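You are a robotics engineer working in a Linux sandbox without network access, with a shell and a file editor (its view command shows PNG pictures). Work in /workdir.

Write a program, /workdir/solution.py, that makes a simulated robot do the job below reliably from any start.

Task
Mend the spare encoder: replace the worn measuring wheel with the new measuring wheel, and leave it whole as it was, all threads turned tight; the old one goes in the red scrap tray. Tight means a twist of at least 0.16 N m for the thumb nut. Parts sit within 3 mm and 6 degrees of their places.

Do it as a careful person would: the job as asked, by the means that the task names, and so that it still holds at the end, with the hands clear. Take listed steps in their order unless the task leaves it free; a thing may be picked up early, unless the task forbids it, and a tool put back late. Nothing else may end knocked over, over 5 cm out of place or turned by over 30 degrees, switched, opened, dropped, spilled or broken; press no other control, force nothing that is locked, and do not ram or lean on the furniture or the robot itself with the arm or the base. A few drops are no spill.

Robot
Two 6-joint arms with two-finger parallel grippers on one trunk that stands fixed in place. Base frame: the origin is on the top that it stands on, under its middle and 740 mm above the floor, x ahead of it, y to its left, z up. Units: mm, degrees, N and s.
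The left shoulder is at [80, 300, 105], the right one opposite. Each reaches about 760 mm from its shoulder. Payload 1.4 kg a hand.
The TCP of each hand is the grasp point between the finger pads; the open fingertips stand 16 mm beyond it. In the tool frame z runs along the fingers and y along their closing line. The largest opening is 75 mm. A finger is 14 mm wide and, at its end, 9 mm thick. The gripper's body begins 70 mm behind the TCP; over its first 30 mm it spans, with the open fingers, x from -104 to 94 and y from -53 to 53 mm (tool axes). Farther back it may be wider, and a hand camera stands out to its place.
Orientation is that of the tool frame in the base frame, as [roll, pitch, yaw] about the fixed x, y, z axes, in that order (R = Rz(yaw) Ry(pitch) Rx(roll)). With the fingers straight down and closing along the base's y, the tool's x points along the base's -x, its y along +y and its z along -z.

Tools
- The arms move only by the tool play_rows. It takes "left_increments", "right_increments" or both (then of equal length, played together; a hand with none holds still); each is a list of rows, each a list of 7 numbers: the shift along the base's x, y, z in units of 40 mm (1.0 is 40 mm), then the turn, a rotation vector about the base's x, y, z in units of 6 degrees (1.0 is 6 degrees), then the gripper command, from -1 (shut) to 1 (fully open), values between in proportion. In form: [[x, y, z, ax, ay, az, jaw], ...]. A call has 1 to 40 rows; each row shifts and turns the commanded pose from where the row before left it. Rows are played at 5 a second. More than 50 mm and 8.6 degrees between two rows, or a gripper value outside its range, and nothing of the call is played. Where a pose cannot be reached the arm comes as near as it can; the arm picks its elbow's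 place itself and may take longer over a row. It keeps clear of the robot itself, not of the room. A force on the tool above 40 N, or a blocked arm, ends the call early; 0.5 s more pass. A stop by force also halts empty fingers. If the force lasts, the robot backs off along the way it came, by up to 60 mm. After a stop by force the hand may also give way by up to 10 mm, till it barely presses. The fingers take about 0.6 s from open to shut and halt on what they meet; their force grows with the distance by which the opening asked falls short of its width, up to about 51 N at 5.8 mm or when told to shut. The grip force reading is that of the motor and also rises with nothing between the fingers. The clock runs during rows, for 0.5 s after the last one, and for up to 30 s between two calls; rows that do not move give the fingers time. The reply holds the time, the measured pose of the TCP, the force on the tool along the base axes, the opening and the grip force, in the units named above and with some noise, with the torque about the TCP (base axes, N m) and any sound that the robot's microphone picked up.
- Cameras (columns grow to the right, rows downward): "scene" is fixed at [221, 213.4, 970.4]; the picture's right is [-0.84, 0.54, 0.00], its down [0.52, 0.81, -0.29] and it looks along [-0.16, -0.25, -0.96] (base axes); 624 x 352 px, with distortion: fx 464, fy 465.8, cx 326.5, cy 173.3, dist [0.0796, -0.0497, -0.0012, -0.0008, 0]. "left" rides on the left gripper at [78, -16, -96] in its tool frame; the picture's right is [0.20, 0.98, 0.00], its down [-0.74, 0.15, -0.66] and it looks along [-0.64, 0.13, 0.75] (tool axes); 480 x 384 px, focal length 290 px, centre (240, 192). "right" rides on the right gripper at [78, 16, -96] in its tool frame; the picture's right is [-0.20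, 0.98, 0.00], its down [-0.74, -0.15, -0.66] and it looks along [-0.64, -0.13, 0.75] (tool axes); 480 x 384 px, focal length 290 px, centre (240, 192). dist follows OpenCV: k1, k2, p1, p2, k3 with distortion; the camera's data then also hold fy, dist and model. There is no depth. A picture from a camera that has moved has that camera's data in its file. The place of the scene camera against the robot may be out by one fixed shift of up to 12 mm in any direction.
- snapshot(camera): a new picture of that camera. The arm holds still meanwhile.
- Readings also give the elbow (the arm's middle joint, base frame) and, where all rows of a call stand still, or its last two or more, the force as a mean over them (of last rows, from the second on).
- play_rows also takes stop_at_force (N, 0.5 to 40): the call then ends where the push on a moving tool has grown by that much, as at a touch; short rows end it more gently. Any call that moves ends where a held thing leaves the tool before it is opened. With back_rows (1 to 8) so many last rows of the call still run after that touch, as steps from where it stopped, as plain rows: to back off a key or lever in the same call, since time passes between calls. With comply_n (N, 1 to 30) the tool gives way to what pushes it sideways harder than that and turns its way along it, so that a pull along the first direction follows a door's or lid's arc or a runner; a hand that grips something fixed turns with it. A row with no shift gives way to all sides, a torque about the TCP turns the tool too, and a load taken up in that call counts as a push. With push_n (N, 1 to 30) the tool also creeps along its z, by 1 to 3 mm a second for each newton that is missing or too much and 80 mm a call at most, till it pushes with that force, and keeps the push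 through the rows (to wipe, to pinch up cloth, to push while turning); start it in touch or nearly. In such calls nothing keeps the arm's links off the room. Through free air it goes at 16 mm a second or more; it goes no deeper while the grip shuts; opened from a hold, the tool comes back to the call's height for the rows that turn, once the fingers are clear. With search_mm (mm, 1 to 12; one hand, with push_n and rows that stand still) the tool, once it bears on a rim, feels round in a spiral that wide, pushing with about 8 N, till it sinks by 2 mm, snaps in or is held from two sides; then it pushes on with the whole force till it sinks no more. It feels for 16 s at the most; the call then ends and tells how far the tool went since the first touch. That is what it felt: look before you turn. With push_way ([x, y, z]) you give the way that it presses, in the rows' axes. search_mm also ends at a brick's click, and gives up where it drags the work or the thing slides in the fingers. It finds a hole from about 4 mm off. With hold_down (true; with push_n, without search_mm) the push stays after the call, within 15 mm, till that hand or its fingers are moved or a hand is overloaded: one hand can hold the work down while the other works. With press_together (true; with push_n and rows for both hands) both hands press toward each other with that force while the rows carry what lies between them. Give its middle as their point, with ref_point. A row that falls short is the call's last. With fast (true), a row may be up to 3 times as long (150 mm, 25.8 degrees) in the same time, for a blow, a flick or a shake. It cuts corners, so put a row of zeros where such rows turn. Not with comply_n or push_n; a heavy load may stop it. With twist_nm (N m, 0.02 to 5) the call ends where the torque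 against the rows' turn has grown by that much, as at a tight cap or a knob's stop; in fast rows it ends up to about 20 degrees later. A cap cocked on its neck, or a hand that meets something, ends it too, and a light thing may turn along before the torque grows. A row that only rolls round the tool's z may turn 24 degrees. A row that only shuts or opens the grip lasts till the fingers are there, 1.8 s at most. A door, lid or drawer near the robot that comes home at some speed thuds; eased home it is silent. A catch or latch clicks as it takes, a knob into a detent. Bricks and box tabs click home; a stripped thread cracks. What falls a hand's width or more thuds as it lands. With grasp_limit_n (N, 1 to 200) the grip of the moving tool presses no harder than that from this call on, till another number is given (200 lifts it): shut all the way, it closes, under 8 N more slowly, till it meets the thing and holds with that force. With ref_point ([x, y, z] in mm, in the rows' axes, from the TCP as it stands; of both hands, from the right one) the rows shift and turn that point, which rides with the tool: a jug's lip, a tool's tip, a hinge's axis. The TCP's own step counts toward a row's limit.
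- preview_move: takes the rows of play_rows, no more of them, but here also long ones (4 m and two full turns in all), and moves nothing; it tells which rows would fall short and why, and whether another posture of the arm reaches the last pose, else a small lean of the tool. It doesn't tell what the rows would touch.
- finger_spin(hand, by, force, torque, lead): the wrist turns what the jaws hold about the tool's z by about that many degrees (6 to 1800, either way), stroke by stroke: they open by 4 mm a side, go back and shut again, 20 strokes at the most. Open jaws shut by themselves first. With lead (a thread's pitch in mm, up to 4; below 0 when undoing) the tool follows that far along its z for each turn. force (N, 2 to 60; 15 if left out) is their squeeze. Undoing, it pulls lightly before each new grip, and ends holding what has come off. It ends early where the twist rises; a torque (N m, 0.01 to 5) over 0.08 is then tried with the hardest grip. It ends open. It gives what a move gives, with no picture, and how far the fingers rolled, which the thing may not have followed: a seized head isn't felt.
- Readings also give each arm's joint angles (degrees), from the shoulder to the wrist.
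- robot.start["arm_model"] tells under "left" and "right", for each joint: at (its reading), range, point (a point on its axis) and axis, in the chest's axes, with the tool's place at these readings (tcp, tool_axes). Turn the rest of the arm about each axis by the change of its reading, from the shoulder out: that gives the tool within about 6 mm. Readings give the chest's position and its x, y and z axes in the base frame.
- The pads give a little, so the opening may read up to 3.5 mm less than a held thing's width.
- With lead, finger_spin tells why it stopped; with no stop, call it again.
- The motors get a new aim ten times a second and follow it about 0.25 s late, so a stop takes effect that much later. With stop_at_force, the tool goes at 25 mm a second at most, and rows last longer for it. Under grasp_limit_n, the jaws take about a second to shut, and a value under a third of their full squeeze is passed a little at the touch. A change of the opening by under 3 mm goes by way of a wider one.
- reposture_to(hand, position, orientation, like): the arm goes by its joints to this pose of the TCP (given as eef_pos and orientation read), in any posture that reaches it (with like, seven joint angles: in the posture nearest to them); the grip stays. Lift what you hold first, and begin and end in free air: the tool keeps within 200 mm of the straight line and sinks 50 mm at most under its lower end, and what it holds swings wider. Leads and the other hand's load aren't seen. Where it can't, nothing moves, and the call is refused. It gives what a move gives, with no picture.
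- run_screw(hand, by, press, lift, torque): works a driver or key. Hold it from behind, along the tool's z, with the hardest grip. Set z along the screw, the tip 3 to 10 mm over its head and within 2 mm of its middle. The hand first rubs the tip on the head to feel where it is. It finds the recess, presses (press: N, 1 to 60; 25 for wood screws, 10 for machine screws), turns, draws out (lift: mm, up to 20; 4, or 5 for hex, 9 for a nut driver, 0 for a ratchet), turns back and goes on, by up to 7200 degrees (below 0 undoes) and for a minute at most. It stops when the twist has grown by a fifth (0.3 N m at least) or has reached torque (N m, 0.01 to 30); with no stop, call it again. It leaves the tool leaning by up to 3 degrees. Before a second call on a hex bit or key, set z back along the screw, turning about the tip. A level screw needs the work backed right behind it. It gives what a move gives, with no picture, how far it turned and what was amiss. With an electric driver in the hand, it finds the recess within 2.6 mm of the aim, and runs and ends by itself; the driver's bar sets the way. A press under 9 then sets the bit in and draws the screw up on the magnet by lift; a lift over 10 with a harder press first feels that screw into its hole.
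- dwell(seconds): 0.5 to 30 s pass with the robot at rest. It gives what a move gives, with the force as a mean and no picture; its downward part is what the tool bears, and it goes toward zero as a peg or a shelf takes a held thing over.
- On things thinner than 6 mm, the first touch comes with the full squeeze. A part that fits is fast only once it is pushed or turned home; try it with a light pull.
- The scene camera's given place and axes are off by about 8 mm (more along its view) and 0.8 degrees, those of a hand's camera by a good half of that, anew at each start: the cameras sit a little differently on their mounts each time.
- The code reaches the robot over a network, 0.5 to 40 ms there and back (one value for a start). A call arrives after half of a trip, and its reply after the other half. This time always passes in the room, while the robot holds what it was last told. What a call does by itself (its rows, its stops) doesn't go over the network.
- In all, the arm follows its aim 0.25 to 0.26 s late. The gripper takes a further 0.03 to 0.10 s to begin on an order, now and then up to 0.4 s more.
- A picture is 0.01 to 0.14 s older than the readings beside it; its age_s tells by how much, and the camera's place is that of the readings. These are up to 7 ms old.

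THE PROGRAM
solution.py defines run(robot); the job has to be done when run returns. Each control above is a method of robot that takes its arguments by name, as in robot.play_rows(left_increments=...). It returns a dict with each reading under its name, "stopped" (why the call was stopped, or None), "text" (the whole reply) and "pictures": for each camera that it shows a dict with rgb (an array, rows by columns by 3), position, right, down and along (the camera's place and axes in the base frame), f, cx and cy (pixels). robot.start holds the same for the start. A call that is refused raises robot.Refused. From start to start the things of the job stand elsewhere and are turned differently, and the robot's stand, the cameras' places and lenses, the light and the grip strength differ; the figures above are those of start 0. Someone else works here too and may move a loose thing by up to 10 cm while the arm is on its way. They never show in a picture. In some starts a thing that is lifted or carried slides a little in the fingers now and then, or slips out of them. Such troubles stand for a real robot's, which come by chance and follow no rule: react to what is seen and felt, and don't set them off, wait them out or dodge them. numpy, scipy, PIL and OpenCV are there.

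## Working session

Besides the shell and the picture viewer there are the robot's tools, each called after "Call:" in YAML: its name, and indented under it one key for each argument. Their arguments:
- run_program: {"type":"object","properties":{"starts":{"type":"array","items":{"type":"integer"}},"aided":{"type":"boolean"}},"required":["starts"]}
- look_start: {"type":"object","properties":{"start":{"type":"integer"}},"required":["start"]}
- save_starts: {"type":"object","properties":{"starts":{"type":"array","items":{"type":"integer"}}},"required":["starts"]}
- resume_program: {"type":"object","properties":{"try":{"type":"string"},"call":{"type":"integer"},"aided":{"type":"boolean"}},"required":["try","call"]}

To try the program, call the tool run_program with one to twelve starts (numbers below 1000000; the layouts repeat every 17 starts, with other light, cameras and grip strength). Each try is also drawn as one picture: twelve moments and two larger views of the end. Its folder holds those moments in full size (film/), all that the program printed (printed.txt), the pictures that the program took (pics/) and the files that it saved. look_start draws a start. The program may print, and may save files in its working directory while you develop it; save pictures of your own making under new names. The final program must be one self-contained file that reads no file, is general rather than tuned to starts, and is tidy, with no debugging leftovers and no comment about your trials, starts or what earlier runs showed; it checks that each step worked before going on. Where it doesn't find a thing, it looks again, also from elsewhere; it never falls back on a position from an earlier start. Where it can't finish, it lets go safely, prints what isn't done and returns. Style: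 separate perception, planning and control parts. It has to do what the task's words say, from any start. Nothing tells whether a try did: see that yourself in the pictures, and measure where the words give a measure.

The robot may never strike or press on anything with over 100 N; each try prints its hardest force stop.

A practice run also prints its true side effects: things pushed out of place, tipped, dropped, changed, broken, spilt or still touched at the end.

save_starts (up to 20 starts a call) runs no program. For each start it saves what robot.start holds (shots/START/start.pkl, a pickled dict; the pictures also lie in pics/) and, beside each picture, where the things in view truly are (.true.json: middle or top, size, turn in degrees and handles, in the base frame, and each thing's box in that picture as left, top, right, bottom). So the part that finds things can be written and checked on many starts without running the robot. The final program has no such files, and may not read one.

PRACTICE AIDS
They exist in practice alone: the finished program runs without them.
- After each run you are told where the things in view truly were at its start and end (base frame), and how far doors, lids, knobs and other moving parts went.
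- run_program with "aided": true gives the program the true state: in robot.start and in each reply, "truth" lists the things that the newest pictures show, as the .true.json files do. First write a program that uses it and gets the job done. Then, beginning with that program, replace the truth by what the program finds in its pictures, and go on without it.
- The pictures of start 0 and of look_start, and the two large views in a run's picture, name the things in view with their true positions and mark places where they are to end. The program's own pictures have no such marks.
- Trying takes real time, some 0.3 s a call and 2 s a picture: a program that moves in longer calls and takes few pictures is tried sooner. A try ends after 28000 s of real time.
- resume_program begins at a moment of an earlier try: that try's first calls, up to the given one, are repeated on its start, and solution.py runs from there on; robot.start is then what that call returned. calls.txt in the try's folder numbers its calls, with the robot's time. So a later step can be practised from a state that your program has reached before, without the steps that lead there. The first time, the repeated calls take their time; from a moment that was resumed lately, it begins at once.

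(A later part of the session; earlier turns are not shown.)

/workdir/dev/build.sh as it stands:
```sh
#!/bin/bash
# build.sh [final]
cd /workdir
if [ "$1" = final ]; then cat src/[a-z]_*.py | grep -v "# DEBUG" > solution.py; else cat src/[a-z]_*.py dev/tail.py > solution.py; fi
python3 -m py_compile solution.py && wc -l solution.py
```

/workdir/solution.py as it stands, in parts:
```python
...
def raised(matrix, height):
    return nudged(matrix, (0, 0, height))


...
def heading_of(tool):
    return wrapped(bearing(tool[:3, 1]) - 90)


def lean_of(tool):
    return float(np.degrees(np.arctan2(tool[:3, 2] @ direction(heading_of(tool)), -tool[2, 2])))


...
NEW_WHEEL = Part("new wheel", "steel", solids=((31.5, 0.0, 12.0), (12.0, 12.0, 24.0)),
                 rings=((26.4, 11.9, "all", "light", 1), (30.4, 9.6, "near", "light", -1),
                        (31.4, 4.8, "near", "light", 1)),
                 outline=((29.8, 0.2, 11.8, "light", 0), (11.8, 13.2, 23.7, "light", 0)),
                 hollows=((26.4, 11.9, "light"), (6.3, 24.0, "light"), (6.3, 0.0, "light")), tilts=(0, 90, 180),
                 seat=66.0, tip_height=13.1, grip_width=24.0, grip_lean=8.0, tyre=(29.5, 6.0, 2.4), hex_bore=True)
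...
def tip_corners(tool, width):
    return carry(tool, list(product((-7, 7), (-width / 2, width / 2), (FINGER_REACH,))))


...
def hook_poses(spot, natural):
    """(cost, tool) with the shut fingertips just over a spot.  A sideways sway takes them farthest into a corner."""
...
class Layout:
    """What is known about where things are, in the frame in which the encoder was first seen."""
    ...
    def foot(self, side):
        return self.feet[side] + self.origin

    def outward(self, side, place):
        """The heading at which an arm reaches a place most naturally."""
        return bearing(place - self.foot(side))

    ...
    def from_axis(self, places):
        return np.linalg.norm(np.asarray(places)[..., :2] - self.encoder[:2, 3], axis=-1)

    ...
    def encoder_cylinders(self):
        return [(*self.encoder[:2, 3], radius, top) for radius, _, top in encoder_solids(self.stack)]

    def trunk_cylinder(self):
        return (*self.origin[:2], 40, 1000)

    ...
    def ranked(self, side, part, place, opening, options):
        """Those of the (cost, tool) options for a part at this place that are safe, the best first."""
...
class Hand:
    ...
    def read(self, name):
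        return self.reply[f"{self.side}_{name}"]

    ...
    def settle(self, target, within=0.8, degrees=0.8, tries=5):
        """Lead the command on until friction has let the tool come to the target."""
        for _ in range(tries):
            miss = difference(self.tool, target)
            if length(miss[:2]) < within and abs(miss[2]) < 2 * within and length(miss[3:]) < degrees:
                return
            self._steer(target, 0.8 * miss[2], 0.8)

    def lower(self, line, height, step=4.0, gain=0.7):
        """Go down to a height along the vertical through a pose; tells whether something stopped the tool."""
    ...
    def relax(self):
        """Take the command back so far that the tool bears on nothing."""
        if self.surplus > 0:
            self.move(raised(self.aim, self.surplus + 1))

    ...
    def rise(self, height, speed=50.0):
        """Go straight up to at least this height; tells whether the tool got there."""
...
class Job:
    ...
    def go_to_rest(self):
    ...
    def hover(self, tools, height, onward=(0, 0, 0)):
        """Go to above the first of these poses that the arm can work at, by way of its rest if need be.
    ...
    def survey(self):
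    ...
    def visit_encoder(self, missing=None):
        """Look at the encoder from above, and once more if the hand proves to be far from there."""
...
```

```bash
cd /workdir; for r in 066_start432 066_start449; do echo == $r; grep -n "^## encoder" runs/$r/trace.txt; a=$(grep -n "spot scrap tray" runs/$r/trace.txt | sed -n 3p | cut -d: -f1); sed -n "$((a+1)),\$p" runs/$r/trace.txt | grep -v "preview<" | head -52 | cut -c1-235; done
```

```text
== 066_start432
6:## encoder [140.  31.   0.] [13.  3.  0.]
199 travel<travel<go_to_rest<use<reach_for_loose<tak t317.5 r d[ 100.6 -163.    50.6   -5.     7.4  -49. ] p[303.5, -294.6, 125.5] o[177.2, -0.6, 178.5] F[-1.1, 0.5, -0.5] Mz0.0 w38.5 g0.0 
## hover left [ 40.5 164.7  29.9] heading 45 lean 8 rank 0
201 travel<travel<hover<reach_for_loose<take_from_ta t322.2 l d[-279.4 -134.1  -40.4   -8.6   -4.6  -57.8] p[23.5, 144.4, 76.3] o[-178.3, 11.7, 121.0] F[1.3, -2.8, 1.5] Mz-0.05 w39.6 g0.0 
202 look<sight_on_table<take_from_table<take<fit<per left 
## table new wheel [ 37.7 163.9   1.1] 0 126 0.92 77
## hover left [ 36.8 165.   31.1] heading 52 lean 8 rank 0
204 travel<travel<hover<take_from_table<take<fit<per t323.9 l d[-3.7  0.2 -8.8 -0.1  0.5  5.4] p[19.2, 143.9, 67.2] o[-177.8, 11.8, 126.2] F[1.9, -0.7, 0.7] Mz-0.06 w39.6 g0.0 
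## modelled gap new wheel 7.4
205 _steer<lower<take_from_table<take<fit<persist t324.6 l d[  1.2   4.  -12.    0.2  -0.3   1. ] p[19.6, 146.2, 56.5] o[-177.8, 12.1, 127.2] F[1.3, -1.7, 3.0] Mz-0.07 w39.6 g0.1 
206 _steer<lower<take_from_table<take<fit<persist t325.4 l d[ 0.9  2.4 -3.   0.3 -0.2  0.3] p[19.7, 146.1, 54.4] o[-177.5, 12.4, 127.7] F[3.4, -0.3, -0.4] Mz-0.1 w39.4 g0.1 
207 _steer<lower<take_from_table<take<fit<persist t326.1 l d[ 0.8  2.4 -2.   0.6 -0.2 -0. ] p[20.0, 146.2, 53.5] o[-177.4, 12.4, 127.9] F[-1.0, -2.9, 4.0] Mz-0.03 w39.4 g0.0 
208 look<sight_on_table<take_from_table<take<fit<per left 
## table new wheel [ 36.9 163.9   1.1] 0 151 0.9 75
209 _steer<lower<lower_round<take_from_table<take<fi t327.0 l d[ 0.  0. -6.  0.  0.  0.] p[19.7, 145.6, 50.9] o[-177.0, 12.7, 128.0] F[-0.9, -2.6, 8.3] Mz-0.03 w39.4 g0.1 
210 _steer<lower<lower_round<take_from_table<take<fi t327.8 l d[ 0.  0. -6.  0.  0.  0.] p[20.1, 145.6, 50.2] o[-177.0, 12.7, 128.0] F[-4.6, -2.1, 10.4] Mz0.1 w39.3 g0.0 left hand out of reach, approached as far as the arm can: row 1 (
## miss [  0.1   4.  -13.6   1.4  -0.5  -0.3] 8.0
211 relax<ease_off<lower_round<take_from_table<take< t328.5 l d[0. 0. 9. 0. 0. 0.] p[20.0, 146.4, 51.4] o[-177.0, 12.7, 128.0] F[-0.8, -1.0, 1.8] Mz-0.01 w39.3 g0.0 
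212 ease_off<lower_round<take_from_table<take<fit<pe t329.2 l d[0.  0.  1.5 0.  0.  0. ] p[19.5, 145.9, 51.6] o[-177.0, 12.8, 127.8] F[2.3, 0.9, 0.4] Mz-0.1 w39.4 g0.1 
## Setback: the fingers did not get down to the new wheel.
213 rise<withdraw<free_hand<persist t330.2 l d[ 0.   0.  15.8  0.   0.   0. ] p[20.4, 148.5, 64.0] o[-177.8, 12.1, 127.7] F[0.3, 0.3, -2.8] Mz-0.02 w39.4 g0.0 
214 rise<withdraw<free_hand<persist t330.9 l d[0.  0.  3.4 0.  0.  0. ] p[20.4, 150.5, 67.7] o[-178.2, 11.7, 127.6] F[0.9, 0.7, -2.3] Mz-0.03 w39.5 g0.0 
## hover left [ 30.2 163.9  30.8] heading -72 lean -42 rank 13
310 travel<travel<hover<reach_for_loose<take_from_ta t357.7 l d[  -5.9    2.9    6.3   43.   -23.9 -124.6] p[15.1, 153.5, 73.4] o[171.6, -43.8, 3.4] F[-2.7, -4.7, -0.7] Mz0.02 w39.5 g0.1 
311 look<sight_on_table<take_from_table<take<fit<per left 
## table new wheel [ 20.9 167.4  -2.7] 1 -11 0.92 33
## hover left [ 14.1 166.5  27.3] heading -59 lean -42 rank 0
313 travel<travel<hover<take_from_table<take<fit<per t359.6 l d[-16.1   2.7 -13.4  -0.2   1.1   6.8] p[4.0, 157.8, 70.2] o[172.5, -45.7, 8.2] F[-3.2, -3.1, 2.5] Mz0.04 w39.5 g0.0 
## modelled gap new wheel 20.7
314 _steer<lower<take_from_table<take<fit<persist t360.5 l d[ -4.1  -4.7 -12.    0.5   2.8   2.6] p[5.5, 152.8, 65.8] o[172.8, -45.0, 9.3] F[1.8, -0.7, 3.8] Mz0.0 w39.4 g0.0 
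315 _steer<lower<take_from_table<take<fit<persist t361.4 l d[ -5.1  -1.2 -12.    0.4   1.6   1.1] p[-7.5, 154.5, 40.6] o[174.7, -40.1, 11.2] F[-1.6, -0.4, -0.4] Mz-0.09 w39.7 g0.0 
316 look<sight_on_table<take_from_table<take<fit<per left 
## table new wheel [ 24.2 165.9  -5.5] 1 -7 1.0 35
317 _steer<lower<lower_round<take_from_table<take<fi t362.3 l d[ 6.3 -3.4 -6.   0.  -1.3 -0.5] p[-5.1, 152.0, 33.7] o[174.3, -40.1, 12.1] F[0.0, 1.5, 1.5] Mz0.14 w39.7 g0.1 
318 _steer<lower<lower_round<take_from_table<take<fi t363.0 l d[ 4.6 -1.6 -3.6  0.3 -1.2 -1. ] p[-1.2, 151.2, 31.5] o[174.5, -41.0, 11.1] F[0.7, 3.3, 3.1] Mz0.17 w39.7 g0.2 
319 _steer<lower<lower_round<take_from_table<take<fi t363.8 l d[ 1.9 -0.6 -2.   0.  -0.6 -0.4] p[-1.1, 151.3, 31.5] o[174.6, -41.0, 11.0] F[-3.4, -0.5, 6.6] Mz0.22 w39.7 g0.2 
320 _steer<lower<lower_round<take_from_table<take<fi t364.5 l d[ 0.  0. -2.  0.  0.  0.] p[-1.1, 151.3, 31.4] o[174.6, -41.0, 11.0] F[-4.1, 0.0, 8.5] Mz0.17 w39.7 g0.3 
321 _steer<lower<lower_round<take_from_table<take<fi t365.3 l d[ 0.  0. -2.  0.  0.  0.] p[-1.1, 151.4, 31.4] o[174.6, -41.0, 11.0] F[-3.6, 0.2, 9.2] Mz0.23 w39.7 g1.0 
## miss [ 2.6 -1.7 -1.3 -0.1 -0.8 -0.6] 7.3
322 relax<ease_off<lower_round<take_from_table<take< t366.0 l d[0.  0.  8.3 0.  0.  0. ] p[-0.8, 150.9, 31.5] o[174.8, -41.1, 10.7] F[-3.7, -1.6, 3.3] Mz-0.11 w39.4 g0.0 
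323 ease_off<lower_round<take_from_table<take<fit<pe t366.8 l d[0.  0.  1.5 0.  0.  0. ] p[-0.7, 150.8, 31.5] o[174.7, -41.1, 10.7] F[-4.3, -0.5, 1.2] Mz-0.08 w39.4 g0.0 
324 ease_off<lower_round<take_from_table<take<fit<pe t367.5 l d[0.  0.  1.5 0.  0.  0. ] p[-0.7, 150.8, 31.5] o[174.7, -41.0, 10.7] F[-4.6, -0.2, 1.0] Mz-0.09 w39.4 g0.1 
325 ease_off<lower_round<take_from_table<take<fit<pe t368.3 l d[0.  0.  1.5 0.  0.  0. ] p[-0.7, 150.3, 31.6] o[174.6, -41.1, 10.7] F[-4.3, -2.3, -0.4] Mz0.04 w39.5 g0.1 
326 ease_off<lower_round<take_from_table<take<fit<pe t369.0 l d[0.  0.  1.5 0.  0.  0. ] p[0.6, 149.6, 33.2] o[174.3, -41.4, 10.7] F[-3.2, -1.1, -2.2] Mz0.06 w39.5 g0.1 
327 grip<grasp<take_from_table<take<fit<persist t370.2 l d[0. 0. 0. 0. 0. 0.] p[3.1, 150.3, 34.9] o[174.6, -42.1, 10.6] F[-0.5, -0.3, 1.3] Mz0.04 w20.6 g52.0 
328 rise<take_from_table<take<fit<persist t371.1 l d[ 0.   0.  16.2  0.   0.   0. ] p[3.5, 150.7, 47.8] o[174.5, -42.0, 10.6] F[-0.5, -0.3, -3.1] Mz0.01 w20.6 g52.4 
329 rise<take_from_table<take<fit<persist t371.9 l d[0.  0.  3.3 0.  0.  0. ] p[3.2, 150.3, 51.6] o[174.5, -42.0, 10.7] F[-1.4, -0.4, -3.6] Mz0.05 w20.6 g52.3 
330 look<take_from_table<take<fit<persist left 
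## held new wheel 1.0 37 [-12.    0.6  35.2] [36.3 -1. ]
## bore in hand -0.9 18.4
## hover left [295.8 144.2  38. ] heading -103 lean -35 rank 8
450 travel<travel<hover<hover_with_load<lay_aside<ta t399.6 l d[278.2 -10.9   6.5   1.6   2.3  32.3] p[-3.9, 149.0, 76.6] o[172.0, -40.2, 2.0] F[-0.2, -1.5, -0.1] Mz-0.11 w0.2 g35.1 stopped in row 4 (left hand): the held thing left the
## Setback: the new wheel slipped out of the fingers.
== 066_start449
6:## encoder [149.  22.   0.] [21. -8.  0.]
202 travel<travel<go_to_rest<use<reach_for_loose<tak t377.6 r d[ 102.9 -165.4   50.8   -5.5    7.5  -49.1] p[303.5, -296.7, 125.5] o[176.8, -0.8, 178.3] F[-5.8, 1.5, -3.1] Mz-0.01 w38.7 g0.0 
## hover left [ 49.3 156.2  29.9] heading 45 lean 8 rank 0
204 travel<travel<hover<reach_for_loose<take_from_ta t382.2 l d[-278.8 -131.5  -40.4   -8.9   -4.2  -57.7] p[20.6, 143.8, 79.3] o[-178.0, 11.6, 123.9] F[2.3, -4.2, 0.6] Mz-0.09 w39.6 g0.0 
205 look<sight_on_table<take_from_table<take<fit<per left 
## table new wheel [ 46.3 155.3   1.2] 0 130 0.97 83
## hover left [ 45.5 156.4  31.2] heading 54 lean 8 rank 0
207 travel<travel<hover<take_from_table<take<fit<per t384.0 l d[-3.8  0.2 -8.7 -0.1  0.6  7.1] p[17.3, 145.7, 68.5] o[-177.5, 11.1, 131.2] F[1.0, -3.1, 1.6] Mz-0.05 w39.6 g0.1 
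## modelled gap new wheel 4.4
208 _steer<lower<take_from_table<take<fit<persist t384.7 l d[  2.3   2.8 -12.   -0.1  -0.7  -1.3] p[17.7, 146.3, 58.1] o[-177.7, 11.7, 130.4] F[1.9, -2.6, 0.9] Mz-0.03 w39.6 g0.0 
209 _steer<lower<take_from_table<take<fit<persist t385.5 l d[ 2.   2.4 -4.8  0.1 -0.4 -0.7] p[18.3, 146.2, 54.4] o[-177.6, 12.0, 129.7] F[-0.6, -2.2, 2.8] Mz-0.05 w39.5 g0.0 
210 _steer<lower<take_from_table<take<fit<persist t386.2 l d[ 1.6  2.4 -1.1  0.3 -0.3 -0.2] p[18.6, 146.1, 53.4] o[-177.4, 12.2, 129.7] F[-1.2, -3.0, 3.7] Mz0.06 w39.6 g0.0 
211 look<sight_on_table<take_from_table<take<fit<per left 
## table new wheel [ 46.  154.9   1.2] 0 157 0.9 74
212 grip<take_from_table<take<fit<persist t387.4 l d[0. 0. 0. 0. 0. 0.] p[19.2, 149.0, 52.7] o[-178.1, 11.8, 129.4] F[-0.5, -1.4, 1.5] Mz0.0 w32.5 g0.0 
213 _steer<lower<lower_round<take_from_table<take<fi t388.1 l d[ 0.8  0.2 -6.   0.  -0.1 -0.1] p[19.5, 148.5, 50.4] o[-177.8, 12.0, 129.6] F[-0.4, -2.8, 4.6] Mz0.04 w32.2 g0.1 
214 _steer<lower<lower_round<take_from_table<take<fi t388.9 l d[ 0.  0. -6.  0.  0.  0.] p[19.3, 148.6, 48.8] o[-177.8, 12.1, 129.5] F[-1.2, -2.6, 11.9] Mz0.08 w32.2 g0.2 
## miss [  1.    0.7 -12.4   0.4  -0.1  -0.2] 7.4
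215 relax<ease_off<lower_round<take_from_table<take< t389.6 l d[0.  0.  8.4 0.  0.  0. ] p[19.7, 148.8, 50.0] o[-177.8, 12.1, 129.4] F[-2.7, -2.0, 5.0] Mz0.13 w32.5 g0.0 
216 ease_off<lower_round<take_from_table<take<fit<pe t390.4 l d[0.  0.  1.5 0.  0.  0. ] p[19.4, 149.2, 50.7] o[-177.6, 12.2, 129.3] F[-1.1, -1.1, 1.2] Mz-0.01 w32.7 g0.0 
## Setback: the fingers did not get down to the new wheel.
217 rise<withdraw<free_hand<persist t391.5 l d[ 0.   0.  18.9  0.   0.   0. ] p[20.5, 150.5, 64.3] o[-178.2, 11.8, 129.2] F[0.6, 1.5, -4.0] Mz0.03 w32.7 g0.0 
218 rise<withdraw<free_hand<persist t392.3 l d[0.  0.  2.8 0.  0.  0. ] p[20.8, 152.1, 66.5] o[-178.6, 11.5, 129.1] F[1.4, -0.4, -1.8] Mz0.03 w32.7 g0.1 
## hover left [ 44.7 155.3  31.1] heading 91 lean 8 rank 10
360 travel<travel<hover<reach_for_loose<take_from_ta t418.9 l d[-7.6 -8.8  8.4 -1.1  3.9 38.5] p[13.9, 140.1, 79.9] o[-175.0, 9.1, 167.4] F[-1.7, -1.5, 2.1] Mz-0.06 w39.5 g0.1 
361 look<sight_on_table<take_from_table<take<fit<per left 
## table new wheel [ 47.2 155.6   1.6] 0 -163 0.95 84
## hover left [ 46.4 156.7  31.6] heading 54 lean 8 rank 1
364 travel<travel<hover<take_from_table<take<fit<per t421.7 l d[  1.7   1.4  -9.5   0.1  -3.  -36.3] p[18.7, 145.0, 69.6] o[-177.6, 11.5, 131.5] F[1.7, -2.9, 2.3] Mz-0.04 w39.5 g0.1 
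## modelled gap new wheel 4.6
365 _steer<lower<take_from_table<take<fit<persist t422.4 l d[  2.    3.5 -12.    0.1  -0.5  -1.6] p[18.7, 146.3, 59.9] o[-177.7, 11.7, 129.8] F[-0.8, -3.4, 2.5] Mz0.05 w39.5 g0.1 
366 _steer<lower<take_from_table<take<fit<persist t423.2 l d[ 2.   2.6 -6.2  0.1 -0.4 -0.4] p[19.4, 145.9, 54.0] o[-177.3, 12.3, 129.3] F[-2.6, -1.8, 3.0] Mz0.02 w39.3 g0.0 
367 look<sight_on_table<take_from_table<take<fit<per left 
## table new wheel [ 46.1 154.9   1.3] 0 142 0.91 75
368 grip<take_from_table<take<fit<persist t424.4 l d[0. 0. 0. 0. 0. 0.] p[19.9, 147.9, 53.4] o[-177.7, 12.0, 129.3] F[-0.7, -1.6, 1.3] Mz0.05 w32.4 g0.0 
369 _steer<lower<lower_round<take_from_table<take<fi t425.2 l d[ 0.3  0.9 -6.   0.3 -0.2 -0.1] p[19.9, 148.7, 50.2] o[-177.7, 11.9, 129.3] F[-2.2, -2.3, 6.0] Mz0.03 w32.5 g0.0 
370 _steer<lower<lower_round<take_from_table<take<fi t425.9 l d[ 0.  0. -6.  0.  0.  0.] p[19.5, 148.6, 48.7] o[-177.6, 11.9, 129.3] F[-1.3, -2.4, 13.0] Mz0.03 w32.5 g0.0 
## miss [  0.9   0.6 -12.2   0.4  -0.4  -0.1] 6.7
371 relax<ease_off<lower_round<take_from_table<take< t426.7 l d[0.  0.  7.7 0.  0.  0. ] p[20.1, 148.9, 50.0] o[-177.5, 12.0, 129.3] F[-1.7, -0.2, 4.8] Mz0.03 w32.5 g0.1 
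## Setback: the fingers did not get down to the new wheel.
372 rise<withdraw<free_hand<persist t427.9 l d[ 0.   0.  20.9  0.   0.   0. ] p[20.8, 150.4, 64.6] o[-178.0, 11.6, 129.2] F[-1.5, 0.2, -3.5] Mz0.08 w32.4 g0.0 
373 rise<withdraw<free_hand<persist t428.6 l d[0.  0.  2.5 0.  0.  0. ] p[20.9, 152.3, 67.1] o[-178.3, 11.3, 129.1] F[-1.2, -2.1, -0.7] Mz0.05 w32.6 g0.1 
375 travel<travel<go_to_rest<persist t433.3 l d[277.4 123.9  47.8   7.5   6.1  52.7] p[300.5, 275.5, 116.5] o[178.6, 3.2, -178.9] F[-2.7, -1.1, -2.3] Mz0.08 w32.4 g0.0 
## hover left [ 46.1 154.9 119.5] heading -60 lean 0 rank 0
377 travel<travel<hover<study<pull_clear<reach_for_l t439.8 l d[-282.  -132.8   -0.8    3.9   -2.3 -164.1] p[16.4, 142.2, 118.6] o[175.8, -0.3, 17.4] F[0.5, -2.9, 1.2] Mz-0.02 w74.3 g0.0 
378 look<study<pull_clear<reach_for_loose<take_from_ left 
## spot new wheel [ 41. 153.   0.] 0.67
## hover left [ 41.  153.  118.2] heading 90 lean 0 rank 0
380 travel<travel<hover<study<pull_clear<reach_for_l t445.7 l d[ -5.1  -1.9  -1.3  -2.6  10.6 147.8] p[12.2, 140.8, 115.5] o[-175.9, 1.7, 165.0] F[-1.8, -2.2, 2.2] Mz0.03 w74.3 g0.0 
381 look<study<pull_clear<reach_for_loose<take_from_ left 
## spot new wheel [ 47.1 155.7   0. ] 0.76
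## lying new wheel [(83, 0, 100), (25, 165, 24), (20, 164, 51), (18, 65, 48), (17, 164, 62), (12, 148, 101), (12, 161, -25)] [ 40.4 154.4   2. ] [np.float64(0.78)]
## lying new wheel [(170, 0, -68), (50, 14, -171), (41, 160, 27), (31, 163, 68), (23, 157, -37), (17, 152, 101), (13, 156, -137)] [ 49.8 158.2   0.6] [np.float64(0.8)]
```

```bash
cd /workdir; for r in 066_start415 066_start381; do echo == $r; grep -n "^## encoder" runs/$r/trace.txt; a=$(grep -n "spot scrap tray" runs/$r/trace.txt | sed -n 3p | cut -d: -f1); sed -n "$((a+1)),\$p" runs/$r/trace.txt | grep -v "preview<" | head -32 | cut -c1-215; done
```

```text
== 066_start415
6:## encoder [118.  35.   0.] [-9.  6.  0.]
199 travel<travel<go_to_rest<use<reach_for_loose<tak t315.8 r d[ 101.2 -165.6   49.    -5.     7.7  -49.3] p[304.7, -292.9, 125.9] o[177.1, -0.4, 178.8] F[-3.6, 0.6, -1.8] Mz0.04 w38.8 g0.0 
## hover left [ 19.7 170.2  29.9] heading -45 lean 8 rank 0
201 travel<travel<hover<reach_for_loose<take_from_ta t322.1 l d[-278.2 -131.6  -40.4   -3.8    2.8 -148.8] p[29.9, 151.7, 78.7] o[175.4, 9.7, 30.1] F[0.9, -2.1, 2.0] Mz-0.02 w39.8 g0.0 
202 look<sight_on_table<take_from_table<take<fit<per left 
## table new wheel [ 11.6 166.1   2.6] 1 123 0.86 75
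## hover left [ 12.9 166.6  32.8] heading -51 lean 8 rank 0
204 travel<travel<hover<take_from_table<take<fit<per t323.7 l d[-6.7 -3.7 -7.1  0.1 -0.5 -7.8] p[21.1, 147.9, 69.7] o[175.5, 9.4, 22.8] F[0.6, -1.9, 1.1] Mz0.07 w39.8 g0.0 
## modelled gap new wheel 3.6
205 _steer<lower<take_from_table<take<fit<persist t324.6 l d[ -1.1  -0.6 -12.    0.4  -0.3  -0.2] p[20.3, 150.2, 59.5] o[175.7, 9.1, 22.3] F[2.6, -0.9, 2.3] Mz-0.05 w39.8 g0.1 
206 _steer<lower<take_from_table<take<fit<persist t325.4 l d[-0.6 -2.2 -5.7  0.2 -0.1  0.2] p[19.9, 148.1, 53.4] o[175.9, 8.9, 22.4] F[-1.0, -0.9, 2.6] Mz0.06 w39.8 g0.0 
207 look<sight_on_table<take_from_table<take<fit<per left 
## table new wheel [ 10.8 165.8   2.5] 1 111 0.93 74
208 grip<take_from_table<take<fit<persist t326.6 l d[0. 0. 0. 0. 0. 0.] p[20.0, 148.6, 52.5] o[176.2, 8.6, 22.3] F[1.2, 0.5, 0.7] Mz0.05 w32.6 g0.0 
209 _steer<lower<lower_round<take_from_table<take<fi t327.3 l d[-1.  -1.3 -6.  -0.3  0.1  0.3] p[18.3, 145.3, 48.4] o[175.7, 9.1, 22.3] F[1.5, -0.8, 2.5] Mz-0.04 w32.6 g0.1 
210 _steer<lower<lower_round<take_from_table<take<fi t328.0 l d[ 0.2  1.  -6.   0.2 -0.1  0.2] p[19.1, 146.8, 43.0] o[175.8, 8.9, 22.3] F[2.2, -1.0, 2.4] Mz-0.01 w32.6 g0.0 
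211 _steer<lower<lower_round<take_from_table<take<fi t328.7 l d[-0.3 -0.1 -6.   0.1 -0.   0.2] p[18.7, 146.5, 36.5] o[176.0, 8.9, 22.8] F[1.4, -0.9, 1.7] Mz-0.08 w32.6 g0.0 
## miss [-0.1  0.2  0.3 -0.1 -0.1 -0.2] 0.0
212 grip<grasp<take_from_table<take<fit<persist t329.8 l d[0. 0. 0. 0. 0. 0.] p[18.7, 146.4, 36.9] o[175.8, 9.0, 22.7] F[0.7, -0.8, 2.5] Mz-0.06 w21.0 g52.6 
213 rise<take_from_table<take<fit<persist t330.9 l d[ 0.   0.  24.7  0.   0.   0. ] p[20.0, 148.4, 54.0] o[176.5, 8.3, 22.8] F[1.3, -1.0, -2.6] Mz-0.02 w20.9 g52.1 
214 rise<take_from_table<take<fit<persist t331.7 l d[0.  0.  3.8 0.  0.  0. ] p[19.6, 148.6, 58.1] o[176.6, 8.3, 22.9] F[1.0, -1.6, -3.4] Mz-0.02 w20.9 g52.0 
215 look<take_from_table<take<fit<persist left 
## held new wheel 0.75 53 [ 0.8  0.1 29.7] [-8.1  0.2]
## bore in hand -1.8 26.4
217 travel<travel<go<bring_over_stud<slide_on<fit<pe t336.5 l d[ 106.  -125.5   94.    -3.2    4.1   93.6] p[122.3, 22.6, 155.3] o[178.6, 12.2, 116.1] F[-0.3, -0.5, 0.6] Mz-0.07 w21.0 g51.8 
218 look<sight_encoder<bring_over_stud<slide_on<fit< left 
## held new wheel 0.94 47 [-10.6   1.   30.3] [24.3 -0.7]
## bore in hand -3.0 3.8
## fix [-7.2 20.2 -5.9  3.5  2.7  0.1] 0.95 104
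## Setback: the new wheel has slid in the fingers.
219 rise<withdraw<free_hand<persist t339.0 l d[ 0.   0.  19.3  0.   0.   0. ] p[123.2, 21.4, 174.3] o[178.7, 12.7, 116.3] F[-0.9, 4.1, -4.5] Mz-0.07 w21.0 g52.0 
## hover left [284.1 152.7  31.9] heading -44 lean -25 rank 0
221 travel<travel<hover<hover_with_load<lay_aside<fr t343.4 l d[ 168.8  114.2 -115.    35.     7.3  -13.4] p[291.4, 131.3, 62.9] o[176.5, -21.9, 102.8] F[0.3, -0.9, 2.4] Mz0.01 w21.0 g52.2 
== 066_start381
6:## encoder [140.2  24.2   0. ] [11. -6.  0.]
196 travel<travel<go_to_rest<use<reach_for_loose<tak t313.4 r d[  99.7 -165.4   50.2   -5.     7.6  -48.7] p[302.7, -296.5, 124.4] o[176.9, -0.5, 178.5] F[-1.0, 2.3, -0.2] Mz0.0 w38.6 g0.1 
## hover left [ 42.4 160.   29.9] heading -45 lean 8 rank 0
198 travel<travel<hover<reach_for_loose<take_from_ta t319.7 l d[-275.6 -129.6  -40.2   -3.9    3.2 -147.8] p[24.1, 148.8, 74.5] o[174.9, 8.9, 31.1] F[2.8, -2.8, 0.1] Mz-0.07 w39.6 g0.1 
199 look<sight_on_table<take_from_table<take<fit<per left 
## table new wheel [ 33.2 155.4   2.7] 1 85 0.91 80
## hover left [ 34.5 155.9  33. ] heading -51 lean 8 rank 0
201 travel<travel<hover<take_from_table<take<fit<per t321.5 l d[-7.9 -4.1 -6.9  0.2 -0.5 -8.3] p[15.7, 144.1, 68.0] o[174.9, 9.1, 23.2] F[-0.7, -1.4, 3.8] Mz0.07 w39.6 g0.0 
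## modelled gap new wheel 0.8
202 _steer<lower<take_from_table<take<fit<persist t322.2 l d[  2.    2.  -12.    0.8   0.1  -0.2] p[17.3, 150.2, 57.0] o[176.2, 8.7, 22.5] F[-2.4, 1.5, 0.4] Mz0.1 w39.6 g0.1 
203 _steer<lower<take_from_table<take<fit<persist t323.0 l d[ 0.9 -2.2 -3.1 -0.2  0.   0.4] p[17.7, 147.1, 54.2] o[175.9, 8.9, 22.9] F[-1.4, 0.9, 1.4] Mz0.06 w39.6 g0.1 
204 look<sight_on_table<take_from_table<take<fit<per left 
## table new wheel [ 33.5 155.2   2.1] 1 51 0.82 68
205 grip<take_from_table<take<fit<persist t324.0 l d[0. 0. 0. 0. 0. 0.] p[18.2, 147.0, 54.1] o[176.0, 9.0, 22.9] F[-1.1, 0.6, 0.2] Mz0.04 w32.9 g0.1 
206 _steer<lower<lower_round<take_from_table<take<fi t324.7 l d[ 0.3 -0.2 -6.   0.  -0.1  0.1] p[18.9, 147.0, 47.6] o[176.1, 8.8, 23.0] F[-1.3, -3.3, 2.3] Mz0.01 w32.9 g0.2 
207 _steer<lower<lower_round<take_from_table<take<fi t325.4 l d[-0.2 -0.2 -6.  -0.1 -0.   0. ] p[18.5, 146.4, 41.8] o[175.8, 9.1, 22.9] F[-0.4, 0.4, 2.9] Mz-0.01 w32.9 g0.0 
208 _steer<lower<lower_round<take_from_table<take<fi t326.2 l d[ 0.1  0.2 -5.1  0.2 -0.1  0.1] p[18.2, 146.8, 36.6] o[175.8, 9.1, 22.9] F[0.1, 1.8, -1.1] Mz0.0 w32.8 g0.1 
## miss [ 0.4 -0.1  0.1  0.3 -0.2  0.1] 0.0
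209 grip<grasp<take_from_table<take<fit<persist t327.4 l d[0. 0. 0. 0. 0. 0.] p[18.8, 146.2, 36.5] o[175.7, 8.9, 23.1] F[0.3, 0.9, 2.6] Mz-0.02 w20.7 g52.1 
210 rise<take_from_table<take<fit<persist t328.5 l d[ 0.   0.  21.2  0.   0.   0. ] p[20.2, 148.8, 52.3] o[176.7, 8.0, 23.3] F[0.4, 0.0, -3.4] Mz0.0 w20.7 g52.1 
211 rise<take_from_table<take<fit<persist t329.2 l d[0.  0.  5.4 0.  0.  0. ] p[19.6, 148.8, 57.2] o[176.6, 8.1, 23.3] F[0.6, -0.2, -3.1] Mz-0.02 w20.7 g51.3 
212 look<take_from_table<take<fit<persist left 
## held new wheel 0.75 55 [ 0.6  0.2 29.8] [-6.3 -0.5]
## bore in hand 0.2 24.2
214 travel<travel<go<bring_over_stud<slide_on<fit<pe t334.2 l d[ 101.4 -128.8   92.4   -1.6    3.2   95.6] p[118.1, 21.0, 152.7] o[179.6, 10.2, 118.8] F[-0.9, 0.5, -1.0] Mz0.0 w20.8 g52.2 
215 look<sight_encoder<bring_over_stud<slide_on<fit< left 
## held new wheel 0.98 56 [-10.2   0.7  30. ] [24.2 -1.2]
## bore in hand -1.4 13.4
## fix [15.4  9.3 -5.4  3.3  2.9  0.1] 0.9 103
## Setback: the new wheel has slid in the fingers.
216 rise<withdraw<free_hand<persist t336.9 l d[ 0.   0.  20.8  0.   0.   0. ] p[118.4, 19.4, 172.7] o[179.8, 10.6, 119.0] F[-0.6, 3.6, -4.6] Mz-0.05 w20.8 g51.8 
## hover left [304.7 142.6  31.5] heading -44 lean -25 rank 0
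218 travel<travel<hover<hover_with_load<lay_aside<fr t341.0 l d[ 166.3  115.5 -117.4   33.6    6.7  -15.7] p[285.5, 130.1, 59.6] o[176.5, -22.4, 103.6] F[-2.2, 0.0, 1.7] Mz0.06 w20.8 g52.1 
```

```bash
cd /workdir; python3 - <<'E'
import pickle
log = pickle.load(open('runs/066_start415/log.pkl','rb'))
rows = log[217][1]['left_increments']
import numpy as np
np.set_printoptions(precision=1, suppress=True)
print(np.cumsum(np.array(rows)[:, :6] * [40,40,40,6,6,6], 0))
open('solution.py','w').write(f'''
ROWS = {rows!r}
def run(robot):
    for k in range(0, len(ROWS), 2):
        o = robot.play_rows(left_increments=ROWS[k:k+2])
        s = robot.snapshot(camera='left')
        print(k, o['left_eef_pos'], o['left_orientation'], o['left_wrist_force'], [(x['centre'], x['tilt']) for x in s['truth'] if x['name'].startswith('new')])
''')
E
sed -n 213,219p runs/066_start415/calls.txt | cut -c1-120
```

```text
[[   1.2   -0.9   17.8    0.4    0.2   -0.5]
 [   5.4    0.7   17.8   -0.1    0.5    5.4]
 [   9.5    2.3   17.8   -0.6    0.9   11.2]
 [  16.3    4.9   17.8   -0.7    1.1   17.1]
 [  23.1    7.5   17.8   -0.9    1.3   23. ]
 [  33.5    3.3   22.9   -1.     1.4   28.9]
 [  43.8   -0.9   28.1   -1.1    1.5   34.8]
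 [  55.2  -12.2   43.5   -1.2    1.6   40.7]
 [  62.8  -30.7   59.    -1.4    1.9   46.5]
 [  73.   -44.6   77.4   -1.5    2.    52.4]
 [  83.2  -58.4   94.8   -1.7    2.2   58.3]
 [  84.5  -74.1   94.8   -2.     2.6   64.2]
 [  78.9  -93.9   94.8   -2.3    3.    70. ]
 [  82.4 -103.3   94.8   -2.6    3.3   75.9]
 [  86.  -112.8   94.8   -2.8    3.6   81.8]
 [  96.  -119.2   94.8   -3.     3.9   87.7]
 [ 106.  -125.5   94.8   -3.2    4.1   93.6]
 [ 106.  -125.5   94.    -3.2    4.1   93.6]]
213 330.9 s play_rows
214 331.7 s play_rows
215 331.7 s snapshot
216 332.4 s preview_move
217 336.5 s play_rows
218 336.5 s snapshot
219 339.0 s play_rows
```

Call:
resume_program:
  try: "066_start415"
  call: 216
  aided: true

```text
start 415: the program ran to its end; ended at 341 s after 18 calls; force stops 0; side effects: wheel new is still touched; picture: runs/067_start415/film.png
truly, at the start (base frame, mm): new measuring wheel middle [32.0, 167.0, 12.0], turned -81.0 degrees; clamp washer middle [130.0, 30.0, 95.0], turned -90.0 degrees; thumb nut middle [130.0, 30.0, 111.0], turned -90.0 degrees; worn measuring wheel middle [130.0, 30.0, 78.0], turned -90.0 degrees; red scrap tray top [203.0, -133.0, 4.0], turned -91.0 degrees; scrap tray middle [203.0, -133.0, 14.0], turned -91.0 degrees
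truly, at the end (base frame, mm): new measuring wheel middle [131.0, 34.0, 128.0], turned 28.0 degrees; clamp washer middle [254.0, 73.0, 5.0], turned -72.0 degrees; thumb nut middle [199.0, 145.0, 11.0], turned -19.0 degrees; worn measuring wheel middle [209.0, -131.0, 16.0], turned -101.0 degrees; red scrap tray top [203.0, -133.0, 4.0], turned -91.0 degrees; scrap tray middle [203.0, -133.0, 14.0], turned -91.0 degrees
0 [24.6, 150.7, 60.9] [177.4, 8.1, 26.8] [2.0, 0.7, -20.7] [([35.0, 169.0, 36.0], 3)]
2 [33.7, 151.9, 64.1] [176.8, 9.2, 38.4] [-2.2, -1.5, -14.2] [([42.0, 168.0, 39.0], 10)]
4 [45.8, 156.5, 67.3] [179.0, 10.0, 51.3] [-4.1, 4.1, -17.1] [([50.0, 170.0, 42.0], 25)]
6 [71.8, 134.7, 104.0] [176.6, 11.3, 62.4] [-1.8, 3.3, -4.0] [([76.0, 145.0, 78.0], 39)]
8 [91.6, 103.7, 137.5] [176.5, 11.1, 74.2] [-1.1, 1.1, -1.9] [([96.0, 112.0, 111.0], 38)]
10 [102.3, 75.4, 154.1] [177.4, 11.3, 86.2] [-1.2, 2.1, -0.7] [([108.0, 84.0, 128.0], 38)]
12 [100.6, 47.7, 154.6] [177.8, 11.7, 98.7] [0.2, 5.4, -4.5] [([109.0, 57.0, 128.0], 38)]
14 [112.9, 30.6, 154.8] [178.2, 12.1, 110.2] [-0.8, 5.5, -3.9] [([121.0, 39.0, 128.0], 38)]
16 [122.5, 24.6, 154.5] [178.6, 12.2, 115.8] [-1.2, 4.2, -3.4] [([131.0, 34.0, 128.0], 38)]
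```

```bash
cd /workdir; cat > dev/probe.py <<'E'

# practice only: light touches from above round the end of the left foot plate
def _job(robot):
    job = Job(robot); job.survey(); lay = job.layout; job.visit_encoder(); hand = job.hand
    hand.asked_opening = 2
    def obstacles(part, place):
        x, y, _ = lay.foot('left')
        return [lay.trunk_cylinder(), *lay.encoder_cylinders(), (x, y, 60, 160)]
    lay.obstacles = obstacles
    Layout.safe_height = lambda self, place, hang: hang + float(np.interp(self.from_axis(place), (75, 145), (135, 75)))
    for x, y in SPOTS:
        spot = np.array([x, y, 75.]) + lay.origin
        tools = lay.ranked('left', NEW_WHEEL, spot, 2, ((c, t) for c, t in hook_poses(spot, lay.outward('left', spot)) if lean_of(t) < -5))
        try:
            tool = job.hover(tools, 12, (0, 0, -30))
            if tool is None: print('Probe', x, y, 'unreachable'); continue
            hand.settle(raised(tool, 12), 1.5, 2)
            hit = hand.lower(tool, tool[2, 3] - 58, step=4)
            c = tip_corners(hand.tool, 14); c = c[c[:, 2] < c[:, 2].min() + 1.5].mean(0) - lay.origin
            print('Probe', x, y, 'hit' if hit else 'free', c.round(0), 'heading', round(heading_of(tool)), 'lean', round(lean_of(tool)), 'F', hand.read('wrist_force'), 'reach' if 'out of reach' in hand.reply['text'] else '')
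            hand.relax(); hand.rise(tool[2, 3] + 10)
        except Retry as r: print('Probe', x, y, r)
    job.go_to_rest()
E
dev/build.sh; echo "SPOTS = [(x, y) for y in (185, 195, 205, 220) for x in (25, 40, 60, 80, 95, 108)] + [(100, 240), (115, 240), (120, 270), (125, 300)]" >> solution.py; cat dev/probe.py >> solution.py
```

```text
2106 solution.py
```

Call:
run_program:
  starts: [436,443]

```text
start 436: the program ran to its end; ended at 209 s after 1418 calls; force stops 0; side effects: none; picture: runs/068_start436/film.png
truly, at the start (base frame, mm): new measuring wheel middle [217.0, 192.0, 12.0], turned -105.0 degrees; thumb nut middle [130.0, 30.0, 111.0], turned -90.0 degrees; worn measuring wheel middle [130.0, 30.0, 78.0], turned -90.0 degrees; red scrap tray top [222.0, -135.0, 4.0], turned -84.0 degrees; scrap tray middle [222.0, -135.0, 14.0], turned -84.0 degrees
truly, at the end (base frame, mm): new measuring wheel middle [217.0, 192.0, 12.0], turned -105.0 degrees; clamp washer middle [130.0, 30.0, 95.0], turned -90.0 degrees; thumb nut middle [130.0, 30.0, 111.0], turned -90.0 degrees; worn measuring wheel middle [130.0, 30.0, 78.0], turned -90.0 degrees; red scrap tray top [222.0, -135.0, 4.0], turned -84.0 degrees; scrap tray middle [222.0, -135.0, 14.0], turned -84.0 degrees
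Probe 25 185 unreachable
Probe 40 185 unreachable
Probe 60 185 unreachable
Probe 80 185 unreachable
Probe 95 185 unreachable
Probe 108 185 hit [108. 185.  29.] heading -52 lean -10 F [0.1, 0.7, 2.6] reach
Probe 25 195 unreachable
Probe 40 195 unreachable
Probe 60 195 unreachable
Probe 80 195 unreachable
Probe 95 195 unreachable
Probe 108 195 hit [108. 195.  31.] heading -110 lean -10 F [-0.9, -0.6, 1.4] reach
Probe 25 205 unreachable
Probe 40 205 unreachable
Probe 60 205 unreachable
Probe 80 205 unreachable
Probe 95 205 unreachable
Probe 108 205 unreachable
Probe 25 220 unreachable
Probe 40 220 unreachable
Probe 60 220 unreachable
Probe 80 220 unreachable
Probe 95 220 unreachable
Probe 108 220 unreachable
Probe 100 240 unreachable
Probe 115 240 unreachable
Probe 120 270 unreachable
Probe 125 300 unreachable

start 443: the program ran to its end; ended at 278 s after 1770 calls; force stops 0; side effects: none; picture: runs/068_start443/film.png
truly, at the start (base frame, mm): new measuring wheel middle [198.0, 184.0, 12.0], turned -65.0 degrees; thumb nut middle [130.0, 30.0, 111.0], turned -90.0 degrees; worn measuring wheel middle [130.0, 30.0, 78.0], turned -90.0 degrees; red scrap tray top [190.0, -190.0, 4.0], turned -103.0 degrees; scrap tray middle [190.0, -190.0, 14.0], turned -103.0 degrees
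truly, at the end (base frame, mm): new measuring wheel middle [198.0, 184.0, 12.0], turned -65.0 degrees; clamp washer middle [130.0, 30.0, 95.0], turned -90.0 degrees; thumb nut middle [130.0, 30.0, 111.0], turned -90.0 degrees; worn measuring wheel middle [130.0, 30.0, 78.0], turned -90.0 degrees; red scrap tray top [190.0, -190.0, 4.0], turned -103.0 degrees; scrap tray middle [190.0, -190.0, 14.0], turned -103.0 degrees
Probe 25 185 unreachable
Probe 40 185 unreachable
Probe 60 185 unreachable
Probe 80 185 unreachable
Probe 95 185 hit [ 95. 184.  40.] heading -148 lean -10 F [-0.6, -0.7, 2.3] reach
Probe 108 185 free [108. 185.  18.] heading -52 lean -10 F [-1.0, -1.1, 1.6] 
Probe 25 195 unreachable
Probe 40 195 unreachable
Probe 60 195 unreachable
Probe 80 195 unreachable
Probe 95 195 unreachable
Probe 108 195 hit [108. 195.  37.] heading -50 lean -10 F [-0.7, 0.5, 2.0] reach
Probe 25 205 unreachable
Probe 40 205 unreachable
Probe 60 205 unreachable
Probe 80 205 unreachable
Probe 95 205 unreachable
Probe 108 205 free [108. 205.  17.] heading -33 lean -10 F [2.0, -4.4, 1.1] 
Probe 25 220 unreachable
Probe 40 220 unreachable
Probe 60 220 unreachable
Probe 80 220 unreachable
Probe 95 220 unreachable
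Probe 108 220 hit [108. 220.  51.] heading 1 lean -30 F [0.0, -1.7, 1.7] reach
Probe 100 240 unreachable
Probe 115 240 hit [118. 243.  24.] heading -36 lean -11 F [0.1, -0.5, 2.5] reach
Probe 120 270 unreachable
Probe 125 300 unreachable
```

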